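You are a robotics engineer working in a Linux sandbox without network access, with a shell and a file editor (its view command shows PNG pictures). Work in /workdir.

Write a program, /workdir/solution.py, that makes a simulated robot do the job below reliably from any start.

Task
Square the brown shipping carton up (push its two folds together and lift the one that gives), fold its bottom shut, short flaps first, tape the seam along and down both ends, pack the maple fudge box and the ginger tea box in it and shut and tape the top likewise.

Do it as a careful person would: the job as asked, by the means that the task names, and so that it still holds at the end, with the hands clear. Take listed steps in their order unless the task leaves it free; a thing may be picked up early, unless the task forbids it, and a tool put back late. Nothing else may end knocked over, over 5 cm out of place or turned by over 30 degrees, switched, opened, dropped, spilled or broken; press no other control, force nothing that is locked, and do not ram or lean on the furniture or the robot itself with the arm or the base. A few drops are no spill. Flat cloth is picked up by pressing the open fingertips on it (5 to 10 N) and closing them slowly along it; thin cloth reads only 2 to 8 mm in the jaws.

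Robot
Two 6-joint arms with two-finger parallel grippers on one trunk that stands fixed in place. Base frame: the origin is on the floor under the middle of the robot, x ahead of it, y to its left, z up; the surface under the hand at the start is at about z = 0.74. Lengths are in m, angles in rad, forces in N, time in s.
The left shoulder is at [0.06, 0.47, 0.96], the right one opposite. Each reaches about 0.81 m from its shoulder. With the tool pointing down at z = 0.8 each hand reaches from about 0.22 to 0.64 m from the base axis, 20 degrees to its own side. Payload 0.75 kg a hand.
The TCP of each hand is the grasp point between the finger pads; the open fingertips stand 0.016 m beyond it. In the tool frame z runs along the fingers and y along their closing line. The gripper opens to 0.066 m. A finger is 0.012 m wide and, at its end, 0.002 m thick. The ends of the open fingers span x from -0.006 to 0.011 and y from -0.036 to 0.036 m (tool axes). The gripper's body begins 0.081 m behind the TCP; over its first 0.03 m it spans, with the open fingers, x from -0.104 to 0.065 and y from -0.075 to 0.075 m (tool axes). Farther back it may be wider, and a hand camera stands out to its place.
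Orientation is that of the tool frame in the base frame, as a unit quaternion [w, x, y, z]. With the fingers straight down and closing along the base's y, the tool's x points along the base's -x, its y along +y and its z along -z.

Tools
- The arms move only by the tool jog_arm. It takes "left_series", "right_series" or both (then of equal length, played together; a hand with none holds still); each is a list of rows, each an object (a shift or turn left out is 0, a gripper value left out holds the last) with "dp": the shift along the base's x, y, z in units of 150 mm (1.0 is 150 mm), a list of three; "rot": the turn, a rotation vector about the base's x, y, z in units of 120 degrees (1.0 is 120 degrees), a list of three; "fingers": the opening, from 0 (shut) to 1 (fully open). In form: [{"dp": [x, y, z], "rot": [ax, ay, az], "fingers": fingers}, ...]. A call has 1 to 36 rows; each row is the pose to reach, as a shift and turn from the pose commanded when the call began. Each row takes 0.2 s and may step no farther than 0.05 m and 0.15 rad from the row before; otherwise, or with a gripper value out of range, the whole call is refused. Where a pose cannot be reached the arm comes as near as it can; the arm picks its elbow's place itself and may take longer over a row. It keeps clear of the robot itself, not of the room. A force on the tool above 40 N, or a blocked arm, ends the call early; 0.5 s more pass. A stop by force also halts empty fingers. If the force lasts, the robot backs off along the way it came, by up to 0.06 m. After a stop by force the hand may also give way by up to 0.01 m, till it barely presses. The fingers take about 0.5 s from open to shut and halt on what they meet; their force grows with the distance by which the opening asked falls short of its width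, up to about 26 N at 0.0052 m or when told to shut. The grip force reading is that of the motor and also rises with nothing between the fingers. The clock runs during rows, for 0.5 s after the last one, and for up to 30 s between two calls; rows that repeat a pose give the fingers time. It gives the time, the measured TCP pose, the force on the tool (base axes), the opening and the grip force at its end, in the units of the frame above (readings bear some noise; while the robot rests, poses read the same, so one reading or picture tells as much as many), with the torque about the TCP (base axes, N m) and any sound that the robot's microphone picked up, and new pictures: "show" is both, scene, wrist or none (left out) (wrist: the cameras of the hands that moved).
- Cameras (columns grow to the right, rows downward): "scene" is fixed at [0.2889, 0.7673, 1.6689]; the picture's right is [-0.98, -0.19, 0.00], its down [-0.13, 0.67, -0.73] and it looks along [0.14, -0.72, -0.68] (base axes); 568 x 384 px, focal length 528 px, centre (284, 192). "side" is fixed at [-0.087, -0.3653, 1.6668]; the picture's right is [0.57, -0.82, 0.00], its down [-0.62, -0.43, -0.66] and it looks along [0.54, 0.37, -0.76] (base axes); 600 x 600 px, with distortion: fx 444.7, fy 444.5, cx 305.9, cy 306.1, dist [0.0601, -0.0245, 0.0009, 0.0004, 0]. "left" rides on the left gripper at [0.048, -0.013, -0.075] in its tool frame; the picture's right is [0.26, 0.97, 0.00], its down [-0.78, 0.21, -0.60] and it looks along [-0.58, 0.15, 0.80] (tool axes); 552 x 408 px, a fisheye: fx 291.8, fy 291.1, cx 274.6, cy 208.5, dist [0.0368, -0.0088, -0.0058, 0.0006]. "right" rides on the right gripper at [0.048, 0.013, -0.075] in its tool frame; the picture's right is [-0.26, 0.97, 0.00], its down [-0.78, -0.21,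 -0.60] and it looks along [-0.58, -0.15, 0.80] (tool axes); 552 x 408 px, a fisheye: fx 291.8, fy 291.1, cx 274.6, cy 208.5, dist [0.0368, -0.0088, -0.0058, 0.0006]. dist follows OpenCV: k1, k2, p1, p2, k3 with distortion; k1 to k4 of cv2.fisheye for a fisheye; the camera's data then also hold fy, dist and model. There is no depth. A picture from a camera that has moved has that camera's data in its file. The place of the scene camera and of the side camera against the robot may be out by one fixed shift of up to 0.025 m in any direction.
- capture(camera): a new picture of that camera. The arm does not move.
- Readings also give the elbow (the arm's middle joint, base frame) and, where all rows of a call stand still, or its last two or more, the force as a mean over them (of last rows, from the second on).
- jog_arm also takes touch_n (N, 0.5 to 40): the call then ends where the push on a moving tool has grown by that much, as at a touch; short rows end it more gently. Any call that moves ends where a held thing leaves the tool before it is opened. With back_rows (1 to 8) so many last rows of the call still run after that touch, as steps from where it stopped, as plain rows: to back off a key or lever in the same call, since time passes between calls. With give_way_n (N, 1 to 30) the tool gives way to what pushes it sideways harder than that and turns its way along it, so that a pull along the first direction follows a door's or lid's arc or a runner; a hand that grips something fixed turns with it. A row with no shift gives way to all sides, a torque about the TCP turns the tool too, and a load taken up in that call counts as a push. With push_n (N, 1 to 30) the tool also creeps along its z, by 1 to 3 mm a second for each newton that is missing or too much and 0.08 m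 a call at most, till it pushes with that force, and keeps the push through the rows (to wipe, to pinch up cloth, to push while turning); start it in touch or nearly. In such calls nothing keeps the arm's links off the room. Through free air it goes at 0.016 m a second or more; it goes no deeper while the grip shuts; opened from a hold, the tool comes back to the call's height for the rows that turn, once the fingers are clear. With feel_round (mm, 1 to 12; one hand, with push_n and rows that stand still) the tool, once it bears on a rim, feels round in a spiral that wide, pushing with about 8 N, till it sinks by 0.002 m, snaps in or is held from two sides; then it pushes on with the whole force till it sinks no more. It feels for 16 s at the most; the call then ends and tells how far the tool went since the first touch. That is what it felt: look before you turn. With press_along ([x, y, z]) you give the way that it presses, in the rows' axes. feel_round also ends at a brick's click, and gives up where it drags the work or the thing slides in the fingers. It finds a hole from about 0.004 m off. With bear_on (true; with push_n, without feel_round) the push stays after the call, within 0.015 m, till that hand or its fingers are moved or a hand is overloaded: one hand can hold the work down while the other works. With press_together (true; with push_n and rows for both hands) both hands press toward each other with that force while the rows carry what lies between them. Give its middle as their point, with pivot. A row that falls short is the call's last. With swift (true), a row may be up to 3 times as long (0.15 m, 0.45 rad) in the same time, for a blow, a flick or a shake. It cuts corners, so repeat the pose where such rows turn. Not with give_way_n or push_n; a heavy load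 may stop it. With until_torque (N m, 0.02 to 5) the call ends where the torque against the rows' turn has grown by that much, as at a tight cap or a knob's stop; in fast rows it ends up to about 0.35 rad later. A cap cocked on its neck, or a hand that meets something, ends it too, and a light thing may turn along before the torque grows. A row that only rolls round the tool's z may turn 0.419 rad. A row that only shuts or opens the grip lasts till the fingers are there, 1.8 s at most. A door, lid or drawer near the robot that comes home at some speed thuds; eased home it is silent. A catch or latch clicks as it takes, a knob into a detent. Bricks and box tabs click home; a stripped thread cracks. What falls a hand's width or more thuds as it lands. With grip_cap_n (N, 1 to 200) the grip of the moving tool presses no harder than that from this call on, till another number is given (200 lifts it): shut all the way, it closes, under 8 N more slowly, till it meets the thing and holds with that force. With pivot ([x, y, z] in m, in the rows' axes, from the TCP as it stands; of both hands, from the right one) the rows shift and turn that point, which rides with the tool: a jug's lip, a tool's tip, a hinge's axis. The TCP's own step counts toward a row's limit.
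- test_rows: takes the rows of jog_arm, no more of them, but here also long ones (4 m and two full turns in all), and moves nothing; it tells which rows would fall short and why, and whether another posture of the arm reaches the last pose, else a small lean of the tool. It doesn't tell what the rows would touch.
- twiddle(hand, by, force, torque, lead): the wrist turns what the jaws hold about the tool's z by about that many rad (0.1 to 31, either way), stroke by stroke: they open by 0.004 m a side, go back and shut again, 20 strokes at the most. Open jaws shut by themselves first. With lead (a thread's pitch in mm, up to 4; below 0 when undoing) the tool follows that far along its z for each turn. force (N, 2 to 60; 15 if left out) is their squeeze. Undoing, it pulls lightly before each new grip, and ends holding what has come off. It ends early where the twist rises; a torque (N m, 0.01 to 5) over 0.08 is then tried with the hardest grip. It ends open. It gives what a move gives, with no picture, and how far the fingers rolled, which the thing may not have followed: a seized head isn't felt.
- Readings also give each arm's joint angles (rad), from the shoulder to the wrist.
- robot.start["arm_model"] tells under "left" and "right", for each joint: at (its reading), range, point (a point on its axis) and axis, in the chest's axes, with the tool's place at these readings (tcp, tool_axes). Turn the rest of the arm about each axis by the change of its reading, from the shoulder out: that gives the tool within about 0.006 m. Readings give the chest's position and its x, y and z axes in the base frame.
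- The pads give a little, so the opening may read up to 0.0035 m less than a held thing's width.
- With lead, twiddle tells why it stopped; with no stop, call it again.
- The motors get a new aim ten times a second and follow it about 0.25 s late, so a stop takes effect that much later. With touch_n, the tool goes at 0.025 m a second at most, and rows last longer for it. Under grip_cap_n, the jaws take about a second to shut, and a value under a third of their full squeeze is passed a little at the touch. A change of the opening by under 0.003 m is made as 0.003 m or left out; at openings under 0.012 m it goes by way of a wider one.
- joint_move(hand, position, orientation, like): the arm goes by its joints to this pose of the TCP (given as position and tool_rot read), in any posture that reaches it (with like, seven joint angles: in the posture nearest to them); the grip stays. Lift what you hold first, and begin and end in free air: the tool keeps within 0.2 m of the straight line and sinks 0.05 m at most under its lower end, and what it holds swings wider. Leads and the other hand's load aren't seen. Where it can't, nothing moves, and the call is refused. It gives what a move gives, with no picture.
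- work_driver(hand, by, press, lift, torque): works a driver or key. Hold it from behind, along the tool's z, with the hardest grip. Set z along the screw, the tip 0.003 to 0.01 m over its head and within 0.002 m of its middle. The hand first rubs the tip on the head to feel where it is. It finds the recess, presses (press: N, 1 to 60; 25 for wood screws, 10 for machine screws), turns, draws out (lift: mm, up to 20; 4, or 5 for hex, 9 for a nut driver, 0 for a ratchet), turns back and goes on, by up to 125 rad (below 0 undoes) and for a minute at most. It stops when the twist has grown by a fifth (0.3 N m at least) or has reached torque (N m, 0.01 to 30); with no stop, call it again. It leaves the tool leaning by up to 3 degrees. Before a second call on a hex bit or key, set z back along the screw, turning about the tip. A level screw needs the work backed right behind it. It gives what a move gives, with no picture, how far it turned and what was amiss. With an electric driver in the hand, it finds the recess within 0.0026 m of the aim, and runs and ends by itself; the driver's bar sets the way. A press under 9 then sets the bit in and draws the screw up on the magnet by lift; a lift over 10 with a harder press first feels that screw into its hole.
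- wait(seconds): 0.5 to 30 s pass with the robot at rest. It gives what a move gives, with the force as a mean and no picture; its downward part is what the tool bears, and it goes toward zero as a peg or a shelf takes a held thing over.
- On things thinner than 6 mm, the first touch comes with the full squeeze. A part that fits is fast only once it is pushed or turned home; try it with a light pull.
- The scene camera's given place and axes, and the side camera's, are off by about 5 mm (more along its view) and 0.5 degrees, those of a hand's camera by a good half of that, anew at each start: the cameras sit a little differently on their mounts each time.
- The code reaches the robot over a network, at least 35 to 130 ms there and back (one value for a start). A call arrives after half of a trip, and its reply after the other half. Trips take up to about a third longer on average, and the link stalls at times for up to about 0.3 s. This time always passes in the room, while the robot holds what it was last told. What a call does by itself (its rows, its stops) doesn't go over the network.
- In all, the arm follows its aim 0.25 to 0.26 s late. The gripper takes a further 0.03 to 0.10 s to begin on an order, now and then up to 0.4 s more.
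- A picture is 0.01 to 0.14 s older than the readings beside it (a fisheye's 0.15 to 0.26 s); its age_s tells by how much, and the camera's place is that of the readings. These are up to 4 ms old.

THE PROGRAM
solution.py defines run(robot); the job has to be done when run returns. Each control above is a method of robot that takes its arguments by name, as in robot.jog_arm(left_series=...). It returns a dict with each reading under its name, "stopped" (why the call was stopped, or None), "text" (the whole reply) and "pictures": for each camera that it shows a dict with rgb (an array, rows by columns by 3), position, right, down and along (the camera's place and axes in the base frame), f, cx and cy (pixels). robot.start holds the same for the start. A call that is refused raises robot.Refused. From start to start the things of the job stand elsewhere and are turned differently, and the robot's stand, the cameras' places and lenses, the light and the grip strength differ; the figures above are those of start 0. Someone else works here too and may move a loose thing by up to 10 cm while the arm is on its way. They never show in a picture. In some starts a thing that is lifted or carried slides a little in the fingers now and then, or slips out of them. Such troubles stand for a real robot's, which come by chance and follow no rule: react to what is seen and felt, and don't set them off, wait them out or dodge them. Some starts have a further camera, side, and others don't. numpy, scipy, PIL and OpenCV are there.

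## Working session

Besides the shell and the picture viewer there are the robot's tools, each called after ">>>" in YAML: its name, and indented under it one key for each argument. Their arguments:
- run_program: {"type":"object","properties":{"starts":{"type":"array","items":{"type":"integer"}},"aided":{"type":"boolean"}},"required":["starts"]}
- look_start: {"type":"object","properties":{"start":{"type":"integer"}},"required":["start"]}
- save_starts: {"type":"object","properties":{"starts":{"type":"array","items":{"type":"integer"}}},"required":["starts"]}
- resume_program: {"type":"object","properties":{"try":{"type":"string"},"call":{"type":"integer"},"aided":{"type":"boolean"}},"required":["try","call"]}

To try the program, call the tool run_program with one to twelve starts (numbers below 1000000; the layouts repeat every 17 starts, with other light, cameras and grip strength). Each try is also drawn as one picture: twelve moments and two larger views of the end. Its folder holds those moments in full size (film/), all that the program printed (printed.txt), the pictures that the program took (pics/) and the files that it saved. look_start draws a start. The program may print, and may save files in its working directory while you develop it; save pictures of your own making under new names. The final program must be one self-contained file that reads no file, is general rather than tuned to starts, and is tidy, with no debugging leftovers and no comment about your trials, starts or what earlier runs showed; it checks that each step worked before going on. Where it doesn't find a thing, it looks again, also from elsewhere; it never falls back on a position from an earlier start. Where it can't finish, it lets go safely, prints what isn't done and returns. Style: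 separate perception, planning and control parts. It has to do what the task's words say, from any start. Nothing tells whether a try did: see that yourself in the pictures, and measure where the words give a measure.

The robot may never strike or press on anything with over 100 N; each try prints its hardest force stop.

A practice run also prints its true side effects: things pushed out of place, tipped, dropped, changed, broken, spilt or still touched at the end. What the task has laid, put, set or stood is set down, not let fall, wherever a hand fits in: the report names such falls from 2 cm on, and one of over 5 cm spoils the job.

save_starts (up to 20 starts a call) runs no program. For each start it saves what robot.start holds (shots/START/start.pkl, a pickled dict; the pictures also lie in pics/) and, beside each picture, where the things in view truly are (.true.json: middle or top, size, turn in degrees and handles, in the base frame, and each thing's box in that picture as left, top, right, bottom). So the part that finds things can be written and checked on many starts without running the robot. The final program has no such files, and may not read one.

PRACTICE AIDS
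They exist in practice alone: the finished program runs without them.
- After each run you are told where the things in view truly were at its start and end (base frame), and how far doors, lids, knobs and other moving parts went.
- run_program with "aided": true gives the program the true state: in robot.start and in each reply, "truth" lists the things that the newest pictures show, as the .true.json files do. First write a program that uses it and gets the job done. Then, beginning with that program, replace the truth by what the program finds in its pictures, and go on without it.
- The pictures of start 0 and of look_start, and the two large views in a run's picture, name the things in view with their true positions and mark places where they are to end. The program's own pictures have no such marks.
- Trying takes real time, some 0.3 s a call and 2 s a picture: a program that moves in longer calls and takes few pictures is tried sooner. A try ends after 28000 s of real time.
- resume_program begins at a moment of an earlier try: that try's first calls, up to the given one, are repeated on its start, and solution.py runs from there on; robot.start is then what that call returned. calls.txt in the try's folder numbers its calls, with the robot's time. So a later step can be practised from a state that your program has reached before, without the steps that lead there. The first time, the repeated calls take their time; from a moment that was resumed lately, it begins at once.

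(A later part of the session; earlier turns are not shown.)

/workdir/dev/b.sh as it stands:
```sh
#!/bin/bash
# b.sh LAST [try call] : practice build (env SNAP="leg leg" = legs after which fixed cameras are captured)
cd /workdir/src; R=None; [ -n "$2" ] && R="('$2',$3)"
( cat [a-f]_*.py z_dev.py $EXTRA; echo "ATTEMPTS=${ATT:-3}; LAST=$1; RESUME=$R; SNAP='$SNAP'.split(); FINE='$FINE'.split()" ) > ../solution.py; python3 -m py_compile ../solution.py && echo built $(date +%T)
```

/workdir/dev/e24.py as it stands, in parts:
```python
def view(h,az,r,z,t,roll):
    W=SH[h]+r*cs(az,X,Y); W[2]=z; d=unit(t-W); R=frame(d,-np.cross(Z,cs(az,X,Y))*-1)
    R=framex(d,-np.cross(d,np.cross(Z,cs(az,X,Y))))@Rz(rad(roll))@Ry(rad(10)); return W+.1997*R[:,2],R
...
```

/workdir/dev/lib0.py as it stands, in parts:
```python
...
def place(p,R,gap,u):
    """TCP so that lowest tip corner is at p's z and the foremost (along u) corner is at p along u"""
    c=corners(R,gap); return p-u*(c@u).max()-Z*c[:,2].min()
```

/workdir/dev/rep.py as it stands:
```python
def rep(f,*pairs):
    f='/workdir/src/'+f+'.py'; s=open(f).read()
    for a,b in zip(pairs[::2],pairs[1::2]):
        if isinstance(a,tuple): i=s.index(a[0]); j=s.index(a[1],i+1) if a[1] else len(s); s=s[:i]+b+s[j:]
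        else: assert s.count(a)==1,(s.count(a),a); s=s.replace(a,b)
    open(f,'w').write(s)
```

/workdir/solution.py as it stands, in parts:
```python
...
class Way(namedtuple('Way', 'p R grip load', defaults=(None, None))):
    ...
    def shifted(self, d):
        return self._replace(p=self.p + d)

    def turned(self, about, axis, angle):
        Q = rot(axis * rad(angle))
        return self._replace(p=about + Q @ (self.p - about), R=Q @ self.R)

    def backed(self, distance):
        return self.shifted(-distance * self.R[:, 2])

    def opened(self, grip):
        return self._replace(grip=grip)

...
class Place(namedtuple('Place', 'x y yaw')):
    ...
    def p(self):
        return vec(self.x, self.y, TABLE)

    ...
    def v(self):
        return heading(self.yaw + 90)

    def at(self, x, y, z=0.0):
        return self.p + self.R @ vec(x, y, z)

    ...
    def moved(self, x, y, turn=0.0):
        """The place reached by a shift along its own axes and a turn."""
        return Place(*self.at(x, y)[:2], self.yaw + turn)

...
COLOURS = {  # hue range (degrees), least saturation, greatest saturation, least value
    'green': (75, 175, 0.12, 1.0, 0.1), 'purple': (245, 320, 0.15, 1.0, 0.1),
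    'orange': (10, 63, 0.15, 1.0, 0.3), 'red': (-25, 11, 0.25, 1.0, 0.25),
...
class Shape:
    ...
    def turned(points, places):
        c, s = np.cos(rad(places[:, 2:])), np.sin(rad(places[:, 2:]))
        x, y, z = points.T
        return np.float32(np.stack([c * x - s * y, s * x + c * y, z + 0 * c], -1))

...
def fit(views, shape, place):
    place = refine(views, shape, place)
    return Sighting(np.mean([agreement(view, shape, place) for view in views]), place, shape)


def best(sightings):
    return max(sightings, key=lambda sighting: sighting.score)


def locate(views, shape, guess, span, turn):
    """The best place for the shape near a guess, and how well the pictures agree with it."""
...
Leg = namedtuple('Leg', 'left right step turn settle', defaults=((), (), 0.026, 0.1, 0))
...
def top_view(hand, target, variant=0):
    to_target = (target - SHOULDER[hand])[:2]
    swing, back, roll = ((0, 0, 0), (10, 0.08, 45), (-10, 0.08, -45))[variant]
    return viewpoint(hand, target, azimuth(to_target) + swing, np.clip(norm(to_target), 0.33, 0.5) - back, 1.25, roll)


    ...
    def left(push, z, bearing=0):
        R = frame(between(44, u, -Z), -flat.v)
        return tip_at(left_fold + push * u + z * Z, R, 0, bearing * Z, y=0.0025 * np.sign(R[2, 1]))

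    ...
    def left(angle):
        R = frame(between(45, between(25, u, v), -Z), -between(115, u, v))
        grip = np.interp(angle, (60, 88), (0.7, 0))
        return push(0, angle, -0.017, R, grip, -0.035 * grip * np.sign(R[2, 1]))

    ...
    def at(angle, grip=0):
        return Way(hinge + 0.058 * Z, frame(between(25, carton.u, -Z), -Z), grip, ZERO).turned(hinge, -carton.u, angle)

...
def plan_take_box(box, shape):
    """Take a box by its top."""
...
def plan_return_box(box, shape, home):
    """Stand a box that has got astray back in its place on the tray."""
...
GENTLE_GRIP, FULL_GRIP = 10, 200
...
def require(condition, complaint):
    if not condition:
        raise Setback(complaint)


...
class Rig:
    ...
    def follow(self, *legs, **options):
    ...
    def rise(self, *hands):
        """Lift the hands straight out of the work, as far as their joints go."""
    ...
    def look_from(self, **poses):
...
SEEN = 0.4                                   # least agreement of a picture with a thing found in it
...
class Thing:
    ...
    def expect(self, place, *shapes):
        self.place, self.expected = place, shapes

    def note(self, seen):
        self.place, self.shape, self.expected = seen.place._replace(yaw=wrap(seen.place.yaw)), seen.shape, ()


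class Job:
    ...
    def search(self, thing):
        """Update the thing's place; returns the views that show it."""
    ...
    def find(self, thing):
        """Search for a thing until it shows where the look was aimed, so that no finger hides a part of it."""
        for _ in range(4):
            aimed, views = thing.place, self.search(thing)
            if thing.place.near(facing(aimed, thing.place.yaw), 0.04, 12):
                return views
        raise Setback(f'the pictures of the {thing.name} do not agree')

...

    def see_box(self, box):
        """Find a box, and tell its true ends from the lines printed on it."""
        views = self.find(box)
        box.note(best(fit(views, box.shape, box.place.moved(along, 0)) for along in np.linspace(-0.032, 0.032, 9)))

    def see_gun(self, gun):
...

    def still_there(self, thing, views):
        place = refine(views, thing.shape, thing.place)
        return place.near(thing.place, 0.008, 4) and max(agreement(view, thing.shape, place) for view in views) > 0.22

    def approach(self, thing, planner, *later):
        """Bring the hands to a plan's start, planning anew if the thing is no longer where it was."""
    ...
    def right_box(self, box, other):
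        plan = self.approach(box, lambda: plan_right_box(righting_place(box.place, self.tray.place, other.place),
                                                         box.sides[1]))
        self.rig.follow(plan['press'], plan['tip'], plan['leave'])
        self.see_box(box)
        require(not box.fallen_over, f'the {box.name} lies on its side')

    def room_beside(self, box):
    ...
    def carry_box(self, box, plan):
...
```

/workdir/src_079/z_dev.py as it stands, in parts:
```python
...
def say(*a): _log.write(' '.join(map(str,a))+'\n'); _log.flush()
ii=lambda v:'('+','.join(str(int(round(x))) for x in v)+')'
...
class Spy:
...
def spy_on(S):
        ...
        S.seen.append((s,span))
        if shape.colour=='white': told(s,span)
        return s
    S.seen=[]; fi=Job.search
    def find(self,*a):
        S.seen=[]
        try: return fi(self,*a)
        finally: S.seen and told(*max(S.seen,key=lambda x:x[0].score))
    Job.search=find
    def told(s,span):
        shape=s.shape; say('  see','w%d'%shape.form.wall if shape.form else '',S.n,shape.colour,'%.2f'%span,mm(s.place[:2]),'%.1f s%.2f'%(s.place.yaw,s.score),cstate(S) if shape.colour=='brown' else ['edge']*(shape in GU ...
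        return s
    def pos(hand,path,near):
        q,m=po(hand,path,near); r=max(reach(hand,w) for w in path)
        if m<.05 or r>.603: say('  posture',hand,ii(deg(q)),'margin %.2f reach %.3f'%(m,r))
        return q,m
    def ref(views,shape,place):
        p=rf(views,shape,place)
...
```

View /workdir/v/a.png

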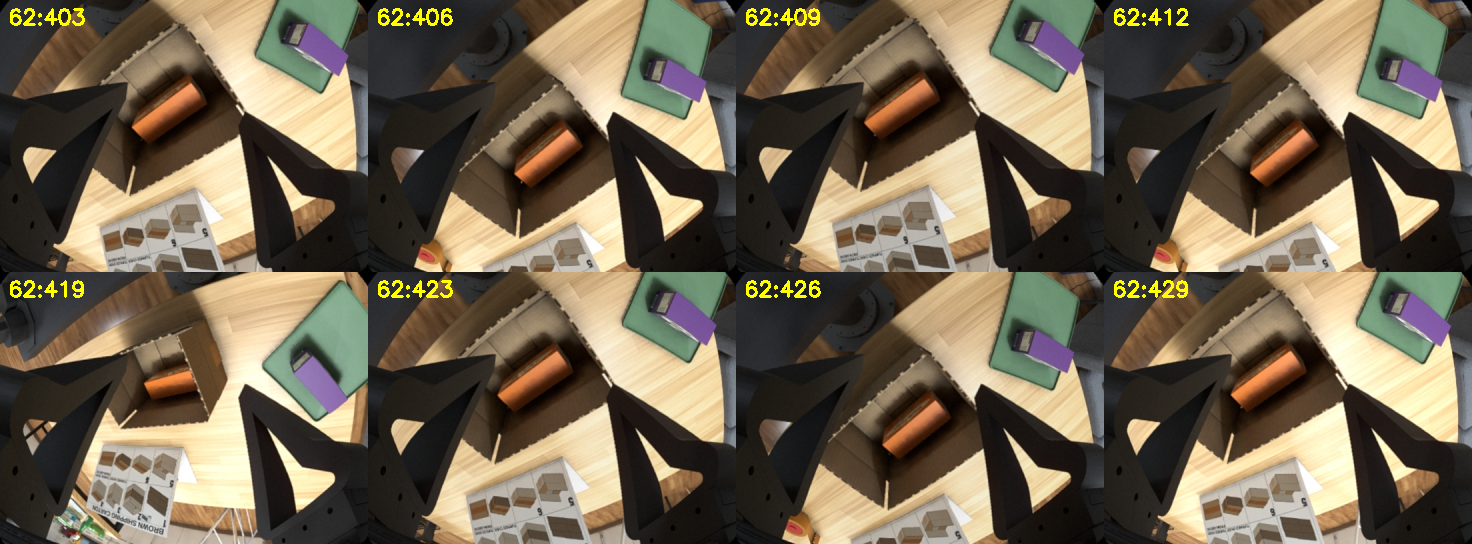

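```bash
cd /workdir/dev; cat > /tmp/p.py <<'E'
from rep import rep
rep('b_see',"'green': (75, 175,","'green': (62, 180,","'purple': (245, 320,","'purple': (240, 345,")
rep('f_job',('    def see_box(self, box):','    def still_there('),
'''    def see_all_round(self, thing, turn):
        """Look from several viewpoints, as one alone does not tell which side is up; returns the last view."""
        hand, = thing.hands
        views = [self.rig.look_from(**{hand: top_view(hand, thing.middle, variant)})[0] for variant in (1, 2, 0)]
        seen = best(locate(views, shape, thing.place, 0.1, turn) for shape in thing.sides)
        thing.note(seen)
        require(seen.score > 0.8 * SEEN, f'the pictures of the {thing.name} do not agree')
        return views[-1:]

    def see_box(self, box):
        """Find a box, and tell its true ends from the lines printed on it."""
        self.search(box)
        views = self.see_all_round(box, 25)
        box.note(best(fit(views, box.shape, box.place.moved(along, 0)) for along in np.linspace(-0.032, 0.032, 9)))

    def see_gun(self, gun):
        self.search(gun)
        if gun.astray:
            self.see_all_round(gun, 180)

''','''            self.find(box)
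            self.find(carton)
''','''            self.see_box(box)
            self.find(carton)
''')
rep('z_dev','''    Job.search=find
''','''    Job.search=find; sa=Job.see_all_round
    def allr(self,*a):
        S.seen=[]
        try: return sa(self,*a)
        finally: S.seen and (say('  round',ii([100*x[0].score for x in S.seen])),told(*max(S.seen,key=lambda x:x[0].score)))
    Job.see_all_round=allr
''')
E
PYTHONPATH=. python3 /tmp/p.py
cat > x_top.py <<'E'

# practice only: topple the boxes on purpose to exercise their righting
_steps=Job.steps
def top_steps(self):
    rig=self.rig; rnd=np.random.default_rng(int(abs(rig.left.reading.p[0])*1e6)+SEED); self.see_carton=lambda:0
    def once(f):
        done=[]
        def g():
            if not done: done.append(1); f()
        return g
    def look():
        for b in(self.tea,self.fudge): b.expect(self.tray.place); self.see_box(b); b.home=b.place
    def topple(box,other):
        self.see_box(box); plan=self.approach(box,lambda:plan_take_box(box.place,box.shape)); rig.follow(plan['lower']); rig.follow(plan['grasp'],grip_cap_n=GENTLE_GRIP)
        g=plan['grasp'].left[0]; out=box.place.v*np.sign(box.place.v@(box.place.p-other.place.p)); h=rnd.uniform(.02,.05)
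        w=g.turned(box.place.at(0,0,.04),np.cross(Z,out),48).shifted(h*Z-rnd.uniform(0,.025)*out); say('   DROP',box.name,'%.3f'%h)
        rig.follow(Leg([g.shifted(.04*Z),w,w]+[w.opened(1)]*4+[w.opened(1).backed(.06)],step=.015)); rig.rise('left')
    def fix(box,other):
        self.see_box(box)
        if box.fallen_over: self.right_box(box,other)
        self.carry_box(box,self.approach(box,lambda:plan_return_box(box.place,box.shape,box.home))); box.expect(box.home); say('   FIXED')
    o=_steps(self)[:3]+[('look',look)]
    for b,c in((self.fudge,self.tea),(self.tea,self.fudge)): o+=[('topple',once(lambda b=b,c=c:topple(b,c))),('fix',lambda b=b,c=c:fix(b,c))]
    del self.see_carton; return o
Job.steps=top_steps; SEED=0; Job.see_carton=lambda s:0
E
cat > bd.sh <<'E'
#!/bin/bash
# bd.sh RUNDIR : short box-recovery digest
sed -n '/DROP/,$p' /workdir/runs/$1/log.txt | grep -A1 -E "DROP|round| tip l|SETBACK|FAIL|FIXED" | grep -E "DROP|round| tip l|SETBACK|FAIL|FIXED|orange|purple" | sed -E "s/^ +//; s/see +([0-9]+) (orange|purple) [0-9.]+ /#\1 /; s/ s0\.[0-9]+//; s/[][']//g; s/\.0,/,/g; s/Setback while trying to [a-z]*: //; s/round //; s/ (maple|ginger)//g; s/ box//g" | cut -c1-75 | tr '\n' ';' | sed 's/DROP/\nDROP/g'; echo
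E
chmod +x bd.sh; ATT=4 EXTRA=../dev/x_top.py ./b.sh 30
```

```text
built 16:11:10
```

>>> run_program:
  starts: [65,66,62,57]
  aided: true

```text
start 65: the program ran to its end; ended at 325 s after 216 calls; force stops 0; side effects: parcel tray was pushed out of place; picture: runs/081_start65/film.png
truly, at the start (base frame, m): brown shipping carton middle [0.47, -0.025, 0.742], turned -90.0 degrees; maple fudge box middle [0.441, 0.257, 0.78], turned 108.0 degrees; brown shipping carton inside top [0.425, -0.025, 0.818], turned -90.0 degrees; ginger tea box middle [0.552, 0.293, 0.779], turned 108.0 degrees; brown shipping carton front bottom flap middle [0.381, -0.025, 0.742], turned to 0.0 degrees (shut 90.0, open 0.0); brown shipping carton left bottom flap middle [0.385, 0.01, 0.748], turned to 0.0 degrees (shut 90.0, open 0.0); brown shipping carton back bottom flap middle [0.381, -0.175, 0.751], turned to 0.0 degrees (shut 90.0, open 0.0); treat tray middle [0.5, 0.276, 0.745], turned 108.0 degrees; brown shipping carton left wall middle [0.47, 0.01, 0.748], turned to 2.0 degrees (shut 90.0, open 0.0); brown shipping carton right bottom flap middle [0.385, -0.21, 0.744], turned to -0.0 degrees (shut 90.0, open 0.0); brown shipping carton back wall middle [0.47, -0.175, 0.751], turned to 178.0 degrees (shut 90.0, open 0.0); brown shipping carton right wall middle [0.47, -0.21, 0.744], turned to 2.0 degrees (shut 90.0, open 0.0); brown shipping carton left top flap middle [0.555, 0.01, 0.748], turned to 0.0 degrees (shut 90.0, open 0.0); brown shipping carton front top flap middle [0.559, -0.025, 0.742], turned to 0.0 degrees (shut 90.0, open 0.0); brown shipping carton back top flap middle [0.559, -0.175, 0.751], turned to 0.0 degrees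 (shut 90.0, open 0.0); brown shipping carton right top flap middle [0.555, -0.21, 0.744], turned to -0.0 degrees (shut 90.0, open 0.0)
truly, at the end (base frame, m): brown shipping carton middle [0.47, -0.025, 0.742], turned -90.0 degrees; maple fudge box middle [0.393, 0.448, 0.78], turned 109.0 degrees; brown shipping carton inside top [0.425, -0.025, 0.818], turned -90.0 degrees; ginger tea box middle [0.504, 0.487, 0.779], turned 109.0 degrees; treat tray middle [0.451, 0.469, 0.745], turned 109.0 degrees; brown shipping carton right bottom flap middle [0.385, -0.21, 0.744], turned to -0.0 degrees (shut 90.0, open 0.0); brown shipping carton back bottom flap middle [0.381, -0.175, 0.751], turned to 0.0 degrees (shut 90.0, open 0.0); brown shipping carton right wall middle [0.47, -0.21, 0.744], turned to 2.0 degrees (shut 90.0, open 0.0); brown shipping carton back wall middle [0.47, -0.175, 0.751], turned to 178.0 degrees (shut 90.0, open 0.0)
truly, parts that move: brown shipping carton front bottom flap turns from 90 (shut) to 0 (open) degrees: 0 at the start, 0 to 0 on the way, 0 at the end; brown shipping carton left bottom flap turns from 90 (shut) to 0 (open) degrees: 0 at the start, 0 to 0 on the way, 0 at the end; brown shipping carton back bottom flap turns from 90 (shut) to 0 (open) degrees: 0 at the start, 0 to 0 on the way, 0 at the end; brown shipping carton left wall turns from 90 (shut) to 0 (open) degrees: 2 at the start, 2 to 2 on the way, 2 at the end; brown shipping carton right bottom flap turns from 90 (shut) to 0 (open) degrees: -0 at the start, -0 to -0 on the way, -0 at the end; brown shipping carton back wall turns from 90 (shut) to 0 (open) degrees: 178 at the start, 178 to 178 on the way, 178 at the end; brown shipping carton right wall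 turns from 90 (shut) to 0 (open) degrees: 2 at the start, 2 to 2 on the way, 2 at the end; brown shipping carton left top flap turns from 90 (shut) to 0 (open) degrees: 0 at the start, 0 to 0 on the way, 0 at the end

start 66: the program ran to its end; ended at 293 s after 211 calls; force stops 0; side effects: parcel tray was pushed out of place; picture: runs/081_start66/film.png
truly, at the start (base frame, m): brown shipping carton middle [0.356, -0.097, 0.742], turned -87.0 degrees; maple fudge box middle [0.416, 0.182, 0.78], turned 87.0 degrees; brown shipping carton inside top [0.311, -0.099, 0.818], turned -87.0 degrees; ginger tea box middle [0.533, 0.176, 0.779], turned 87.0 degrees; treat tray middle [0.478, 0.179, 0.745], turned 87.0 degrees; brown shipping carton back wall middle [0.363, -0.246, 0.751], turned to 178.0 degrees (shut 90.0, open 0.0); brown shipping carton back top flap middle [0.452, -0.242, 0.751], turned to 0.0 degrees (shut 90.0, open 0.0); brown shipping carton right wall middle [0.364, -0.282, 0.744], turned to 2.0 degrees (shut 90.0, open 0.0); brown shipping carton back bottom flap middle [0.274, -0.251, 0.751], turned to 0.0 degrees (shut 90.0, open 0.0); brown shipping carton right top flap middle [0.449, -0.277, 0.744], turned to -0.0 degrees (shut 90.0, open 0.0); brown shipping carton right bottom flap middle [0.28, -0.285, 0.744], turned to -0.0 degrees (shut 90.0, open 0.0); brown shipping carton left wall middle [0.354, -0.061, 0.748], turned to 2.0 degrees (shut 90.0, open 0.0); brown shipping carton front top flap middle [0.444, -0.092, 0.742], turned to 0.0 degrees (shut 90.0, open 0.0); brown shipping carton front bottom flap middle [0.267, -0.101, 0.742], turned to 0.0 degrees (shut 90.0, open 0.0); brown shipping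 carton left top flap middle [0.439, -0.057, 0.748], turned to 0.0 degrees (shut 90.0, open 0.0); brown shipping carton left bottom flap middle [0.269, -0.066, 0.748], turned to 0.0 degrees (shut 90.0, open 0.0)
truly, at the end (base frame, m): brown shipping carton middle [0.356, -0.097, 0.742], turned -87.0 degrees; maple fudge box middle [0.393, 0.343, 0.78], turned 89.0 degrees; brown shipping carton inside top [0.311, -0.099, 0.818], turned -87.0 degrees; ginger tea box middle [0.512, 0.341, 0.779], turned 88.0 degrees; treat tray middle [0.454, 0.34, 0.745], turned 88.0 degrees; brown shipping carton back wall middle [0.363, -0.246, 0.751], turned to 178.0 degrees (shut 90.0, open 0.0); brown shipping carton right wall middle [0.364, -0.282, 0.744], turned to 2.0 degrees (shut 90.0, open 0.0); brown shipping carton back bottom flap middle [0.274, -0.251, 0.751], turned to 0.0 degrees (shut 90.0, open 0.0); brown shipping carton left top flap middle [0.439, -0.057, 0.748], turned to 0.0 degrees (shut 90.0, open 0.0); brown shipping carton back top flap middle [0.452, -0.242, 0.751], turned to 0.0 degrees (shut 90.0, open 0.0); brown shipping carton right bottom flap middle [0.28, -0.285, 0.744], turned to -0.0 degrees (shut 90.0, open 0.0); brown shipping carton right top flap middle [0.449, -0.277, 0.744], turned to -0.0 degrees (shut 90.0, open 0.0); brown shipping carton left wall middle [0.354, -0.061, 0.748], turned to 2.0 degrees (shut 90.0, open 0.0)
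truly, parts that move: brown shipping carton back wall turns from 90 (shut) to 0 (open) degrees: 178 at the start, 178 to 178 on the way, 178 at the end; brown shipping carton back top flap turns from 90 (shut) to 0 (open) degrees: 0 at the start, 0 to 0 on the way, 0 at the end; brown shipping carton right wall turns from 90 (shut) to 0 (open) degrees: 2 at the start, 2 to 2 on the way, 2 at the end; brown shipping carton back bottom flap turns from 90 (shut) to 0 (open) degrees: 0 at the start, 0 to 0 on the way, 0 at the end; brown shipping carton right top flap turns from 90 (shut) to 0 (open) degrees: -0 at the start, -0 to -0 on the way, -0 at the end; brown shipping carton right bottom flap turns from 90 (shut) to 0 (open) degrees: -0 at the start, -0 to -0 on the way, -0 at the end; brown shipping carton left wall turns from 90 (shut) to 0 (open) degrees: 2 at the start, 2 to 2 on the way, 2 at the end; brown shipping carton front top flap turns from 90 (shut) to 0 (open) degrees: 0 at the start, 0 to 0 on the way, 0 at the end

start 62: the program ran to its end; ended at 348 s after 252 calls; force stops 1, the hardest at 40 N; side effects: parcel tea on the floor; parcel tray was pushed out of place; parcel tea was dropped, not set down; picture: runs/081_start62/film.png
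truly, at the start (base frame, m): brown shipping carton middle [0.427, -0.159, 0.742], turned -79.0 degrees; maple fudge box middle [0.488, 0.198, 0.78], turned 36.0 degrees; brown shipping carton inside top [0.383, -0.168, 0.818], turned -79.0 degrees; ginger tea box middle [0.558, 0.104, 0.779], turned 36.0 degrees; brown shipping carton front bottom flap middle [0.339, -0.176, 0.742], turned to 0.0 degrees (shut 90.0, open 0.0); brown shipping carton left bottom flap middle [0.337, -0.141, 0.748], turned to 0.0 degrees (shut 90.0, open 0.0); brown shipping carton back bottom flap middle [0.367, -0.323, 0.751], turned to 0.0 degrees (shut 90.0, open 0.0); brown shipping carton left wall middle [0.42, -0.125, 0.748], turned to 2.0 degrees (shut 90.0, open 0.0); brown shipping carton back wall middle [0.455, -0.307, 0.751], turned to 178.0 degrees (shut 90.0, open 0.0); brown shipping carton right bottom flap middle [0.378, -0.357, 0.744], turned to -0.0 degrees (shut 90.0, open 0.0); brown shipping carton right wall middle [0.461, -0.341, 0.744], turned to 2.0 degrees (shut 90.0, open 0.0); treat tray middle [0.525, 0.148, 0.745], turned 36.0 degrees; brown shipping carton left top flap middle [0.503, -0.109, 0.748], turned to 0.0 degrees (shut 90.0, open 0.0); brown shipping carton front top flap middle [0.514, -0.143, 0.742], turned to 0.0 degrees (shut 90.0, open 0.0); brown shipping carton back top flap middle [0.542, -0.29, 0.751], turned to 0.0 degrees (shut 90.0, open 0.0); brown shipping carton right top flap middle [0.545, -0.325, 0.744], turned to -0.0 degrees (shut 90.0, open 0.0)
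truly, at the end (base frame, m): 
truly, parts that move: brown shipping carton front bottom flap turns from 90 (shut) to 0 (open) degrees: 0 at the start, 0 to 0 on the way, 0 at the end; brown shipping carton left bottom flap turns from 90 (shut) to 0 (open) degrees: 0 at the start, 0 to 0 on the way, 0 at the end; brown shipping carton back bottom flap turns from 90 (shut) to 0 (open) degrees: 0 at the start, 0 to 0 on the way, 0 at the end; brown shipping carton left wall turns from 90 (shut) to 0 (open) degrees: 2 at the start, 2 to 2 on the way, 2 at the end; brown shipping carton back wall turns from 90 (shut) to 0 (open) degrees: 178 at the start, 178 to 178 on the way, 178 at the end; brown shipping carton right bottom flap turns from 90 (shut) to 0 (open) degrees: -0 at the start, -0 to -0 on the way, -0 at the end; brown shipping carton right wall turns from 90 (shut) to 0 (open) degrees: 2 at the start, 2 to 2 on the way, 2 at the end; brown shipping carton left top flap turns from 90 (shut) to 0 (open) degrees: 0 at the start, 0 to 0 on the way, 0 at the end

start 57: the program ran to its end; ended at 380 s after 266 calls; force stops 0; side effects: parcel tray was pushed out of place; picture: runs/081_start57/film.png
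truly, at the start (base frame, m): brown shipping carton middle [0.309, -0.077, 0.742], turned -67.0 degrees; maple fudge box middle [0.327, 0.27, 0.78], turned 8.0 degrees; brown shipping carton inside top [0.268, -0.094, 0.818], turned -67.0 degrees; ginger tea box middle [0.343, 0.154, 0.779], turned 8.0 degrees; treat tray middle [0.335, 0.209, 0.745], turned 8.0 degrees; brown shipping carton left top flap middle [0.373, -0.011, 0.748], turned to 0.0 degrees (shut 90.0, open 0.0); brown shipping carton left wall middle [0.295, -0.045, 0.748], turned to 2.0 degrees (shut 90.0, open 0.0); brown shipping carton left bottom flap middle [0.217, -0.078, 0.748], turned to 0.0 degrees (shut 90.0, open 0.0); brown shipping carton front bottom flap middle [0.227, -0.112, 0.742], turned to 0.0 degrees (shut 90.0, open 0.0); brown shipping carton front top flap middle [0.39, -0.042, 0.742], turned to 0.0 degrees (shut 90.0, open 0.0); brown shipping carton back wall middle [0.368, -0.215, 0.751], turned to 178.0 degrees (shut 90.0, open 0.0); brown shipping carton back bottom flap middle [0.286, -0.25, 0.751], turned to 0.0 degrees (shut 90.0, open 0.0); brown shipping carton back top flap middle [0.449, -0.18, 0.751], turned to 0.0 degrees (shut 90.0, open 0.0); brown shipping carton right wall middle [0.381, -0.247, 0.744], turned to 2.0 degrees (shut 90.0, open 0.0); brown shipping carton right bottom flap middle [0.303, -0.28, 0.744], turned to -0.0 degrees (shut 90.0, open 0.0); brown shipping carton right top flap middle [0.459, -0.214, 0.744], turned to -0.0 degrees (shut 90.0, open 0.0)
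truly, at the end (base frame, m): brown shipping carton middle [0.309, -0.077, 0.742], turned -67.0 degrees; maple fudge box middle [0.457, 0.504, 0.78], turned 8.0 degrees; brown shipping carton inside top [0.268, -0.094, 0.818], turned -67.0 degrees; ginger tea box middle [0.472, 0.385, 0.779], turned 8.0 degrees; treat tray middle [0.464, 0.441, 0.745], turned 8.0 degrees; brown shipping carton back wall middle [0.368, -0.215, 0.751], turned to 178.0 degrees (shut 90.0, open 0.0); brown shipping carton back bottom flap middle [0.286, -0.25, 0.751], turned to 0.0 degrees (shut 90.0, open 0.0); brown shipping carton left top flap middle [0.373, -0.011, 0.748], turned to 0.0 degrees (shut 90.0, open 0.0); brown shipping carton right wall middle [0.381, -0.247, 0.744], turned to 2.0 degrees (shut 90.0, open 0.0); brown shipping carton right bottom flap middle [0.303, -0.28, 0.744], turned to -0.0 degrees (shut 90.0, open 0.0); red tape gun middle [0.338, -0.449, 0.769], turned -1.0 degrees; brown shipping carton back top flap middle [0.449, -0.18, 0.751], turned to 0.0 degrees (shut 90.0, open 0.0); brown shipping carton right top flap middle [0.459, -0.214, 0.744], turned to -0.0 degrees (shut 90.0, open 0.0)
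truly, parts that move: brown shipping carton left top flap turns from 90 (shut) to 0 (open) degrees: 0 at the start, 0 to 0 on the way, 0 at the end; brown shipping carton left wall turns from 90 (shut) to 0 (open) degrees: 2 at the start, 2 to 2 on the way, 2 at the end; brown shipping carton left bottom flap turns from 90 (shut) to 0 (open) degrees: 0 at the start, 0 to 0 on the way, 0 at the end; brown shipping carton front bottom flap turns from 90 (shut) to 0 (open) degrees: 0 at the start, 0 to 0 on the way, 0 at the end; brown shipping carton front top flap turns from 90 (shut) to 0 (open) degrees: 0 at the start, 0 to 0 on the way, 0 at the end; brown shipping carton back wall turns from 90 (shut) to 0 (open) degrees: 178 at the start, 178 to 178 on the way, 178 at the end; brown shipping carton back bottom flap turns from 90 (shut) to 0 (open) degrees: 0 at the start, 0 to 0 on the way, 0 at the end; brown shipping carton back top flap turns from 90 (shut) to 0 (open) degrees: 0 at the start, 0 to 0 on the way, 0 at the end
```

```bash
cd /workdir; ls; ls -la src src_079; wc -l src/*.py
```

```text
__pycache__
dev
pics
runs
shots
solution.py
src
src_061
src_063
src_065
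src_067
src_070
src_072
src_075
src_076
src_079
start0
sumtruth.py
v
src:
total 128
drwxr-xr-x  2 agent agent  4096 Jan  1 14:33 .
drwxr-xr-x 19 agent agent  4096 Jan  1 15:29 ..
-rw-r--r--  1 agent agent  6969 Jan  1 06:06 a_geo.py
-rw-r--r--  1 agent agent 16188 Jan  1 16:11 b_see.py
-rw-r--r--  1 agent agent 11266 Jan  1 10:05 c_things.py
-rw-r--r--  1 agent agent 32595 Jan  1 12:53 d_plan.py
-rw-r--r--  1 agent agent 10374 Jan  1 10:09 e_ctl.py
-rw-r--r--  1 agent agent 27966 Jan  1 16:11 f_job.py
-rw-r--r--  1 agent agent  8460 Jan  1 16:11 z_dev.py

src_079:
total 232
drwxr-xr-x  2 agent agent   4096 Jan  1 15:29 .
drwxr-xr-x 19 agent agent   4096 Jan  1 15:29 ..
-rw-r--r--  1 agent agent   6969 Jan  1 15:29 a_geo.py
-rw-r--r--  1 agent agent  16188 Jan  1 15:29 b_see.py
-rw-r--r--  1 agent agent  11266 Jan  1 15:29 c_things.py
-rw-r--r--  1 agent agent  32595 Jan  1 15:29 d_plan.py
-rw-r--r--  1 agent agent  10374 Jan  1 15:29 e_ctl.py
-rw-r--r--  1 agent agent  27777 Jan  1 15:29 f_job.py
-rw-r--r--  1 agent agent 105169 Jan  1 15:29 solution_079.txt
-rw-r--r--  1 agent agent   8213 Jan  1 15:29 z_dev.py
   216 src/a_geo.py
   321 src/b_see.py
   216 src/c_things.py
   610 src/d_plan.py
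   244 src/e_ctl.py
   580 src/f_job.py
   135 src/z_dev.py
  2322 total
```

```bash
cd /workdir; cat dev/bd.sh; cat dev/x_top.py; ls -d */081* 081* 2>/dev/null; ls runs 2>/dev/null | tail -20
```

```text
#!/bin/bash
# bd.sh RUNDIR : short box-recovery digest
sed -n '/DROP/,$p' /workdir/runs/$1/log.txt | grep -A1 -E "DROP|round| tip l|SETBACK|FAIL|FIXED" | grep -E "DROP|round| tip l|SETBACK|FAIL|FIXED|orange|purple" | sed -E "s/^ +//; s/see +([0-9]+) (orange|purple) [0-9.]+ /#\1 /; s/ s0\.[0-9]+//; s/[][']//g; s/\.0,/,/g; s/Setback while trying to [a-z]*: //; s/round //; s/ (maple|ginger)//g; s/ box//g" | cut -c1-75 | tr '\n' ';' | sed 's/DROP/\nDROP/g'; echo

# practice only: topple the boxes on purpose to exercise their righting
_steps=Job.steps
def top_steps(self):
    rig=self.rig; rnd=np.random.default_rng(int(abs(rig.left.reading.p[0])*1e6)+SEED); self.see_carton=lambda:0
    def once(f):
        done=[]
        def g():
            if not done: done.append(1); f()
        return g
    def look():
        for b in(self.tea,self.fudge): b.expect(self.tray.place); self.see_box(b); b.home=b.place
    def topple(box,other):
        self.see_box(box); plan=self.approach(box,lambda:plan_take_box(box.place,box.shape)); rig.follow(plan['lower']); rig.follow(plan['grasp'],grip_cap_n=GENTLE_GRIP)
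        g=plan['grasp'].left[0]; out=box.place.v*np.sign(box.place.v@(box.place.p-other.place.p)); h=rnd.uniform(.02,.05)
        w=g.turned(box.place.at(0,0,.04),np.cross(Z,out),48).shifted(h*Z-rnd.uniform(0,.025)*out); say('   DROP',box.name,'%.3f'%h)
        rig.follow(Leg([g.shifted(.04*Z),w,w]+[w.opened(1)]*4+[w.opened(1).backed(.06)],step=.015)); rig.rise('left')
    def fix(box,other):
        self.see_box(box)
        if box.fallen_over: self.right_box(box,other)
        self.carry_box(box,self.approach(box,lambda:plan_return_box(box.place,box.shape,box.home))); box.expect(box.home); say('   FIXED')
    o=_steps(self)[:3]+[('look',look)]
    for b,c in((self.fudge,self.tea),(self.tea,self.fudge)): o+=[('topple',once(lambda b=b,c=c:topple(b,c))),('fix',lambda b=b,c=c:fix(b,c))]
    del self.see_carton; return o
Job.steps=top_steps; SEED=0; Job.see_carton=lambda s:0
runs/081_start57
runs/081_start62
runs/081_start65
runs/081_start66
077_start5
077_start6
077_start8
078_start14
079_start55
079_start56
079_start57
079_start58
079_start59
079_start60
079_start61
079_start62
079_start63
079_start64
079_start65
079_start66
081_start57
081_start62
081_start65
081_start66
```

```bash
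cd /workdir; for s in 65 66 62 57; do echo "== $s"; dev/bd.sh 081_start$s; ls runs/081_start$s | tr '\n' ' '; ls runs/081_start$s/pics 2>/dev/null | wc -l; done
```

```text
== 65

DROP fudge 0.048;(85,47);#150 (411,446) 109.1 ((400,451,780), 109, 0);FIXED;(69,41);#176 (514,482) 108.6 ((503,487,779), 109, 0);
DROP tea 0.041;SETBACK 186 a pose is out of reach;(68,31);#202 (496,476) 110.2 ((485,481,779), 110, 0);FIXED;
calls.txt film film.png joints.pkl log.txt pics printed.txt solution.py state.pkl views.pkl 122
== 66

DROP fudge 0.031;(78,36);#143 (427,336) 87.5 ((419,341,780), 88, 0);FIXED;(63,44);#170 (518,334) 87.2 ((509,339,779), 88, 0);
DROP tea 0.035;SETBACK 180 a pose is out of reach;(64,36);#196 (478,338) 87.4 ((469,342,779), 89, 0);FIXED;
calls.txt film film.png joints.pkl log.txt pics printed.txt solution.py state.pkl views.pkl 116
== 62

DROP fudge 0.022;(50,87);#142 (407,468) 34.7 over, ((409,461,768), 35, 90);150 tip l(0,0,-2)g45.1  ;(49,49);#165 (397,485) 35.9 ((390,489,787), 36, 149);SETBACK 172 the fudge is not in the fingers;#179 (390,493) 36.2 over, ((389,490,787), 36, 153);(40,49);#188 (390,494) 35.7 over, ((389,490,787), 36, 153);(48,49);#206 (390,494) 35.7 over, ((389,490,787), 36, 153);SETBACK 210 a move ended early (stopped in row 10 (left hand): the force on;(29,28);#226 (317,424) -0.1 ((476,645,161), 46, 174);SETBACK 226 the pictures of the fudge do not agree;#232 (290,383) -90.3 over, ((476,645,161), 46, 174);(33,41);#241 (213,385) -90.2 over, ((476,645,161), 46, 174);SETBACK 248 a pose is out of reach;FAIL;
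calls.txt film film.png joints.pkl log.txt pics printed.txt solution.py state.pkl views.pkl 148
== 57

DROP fudge 0.024;(48,86);#141 (441,537) 7.1 over, ((446,532,768), 7, 90);149 tip l(-2,-1,-3)g45.4  ;(48,39);#164 (439,556) 7.6 ((442,563,787), 8, 157);SETBACK 173 the fudge is not in the fingers;#180 (437,556) 8.1 ((442,560,785), 8, 163);(53,33);#189 (439,556) 7.8 ((442,560,785), 8, 163);FIXED;(71,31);#215 (468,390) 7.8 ((471,386,779), 8, 0);
DROP tea 0.043;(72,34);#236 (460,411) 7.4 ((464,407,779), 7, 0);(76,36);#255 (470,440) 8.0 ((474,436,779), 8, 0);FIXED;
calls.txt film film.png joints.pkl log.txt pics printed.txt solution.py state.pkl views.pkl 146
```

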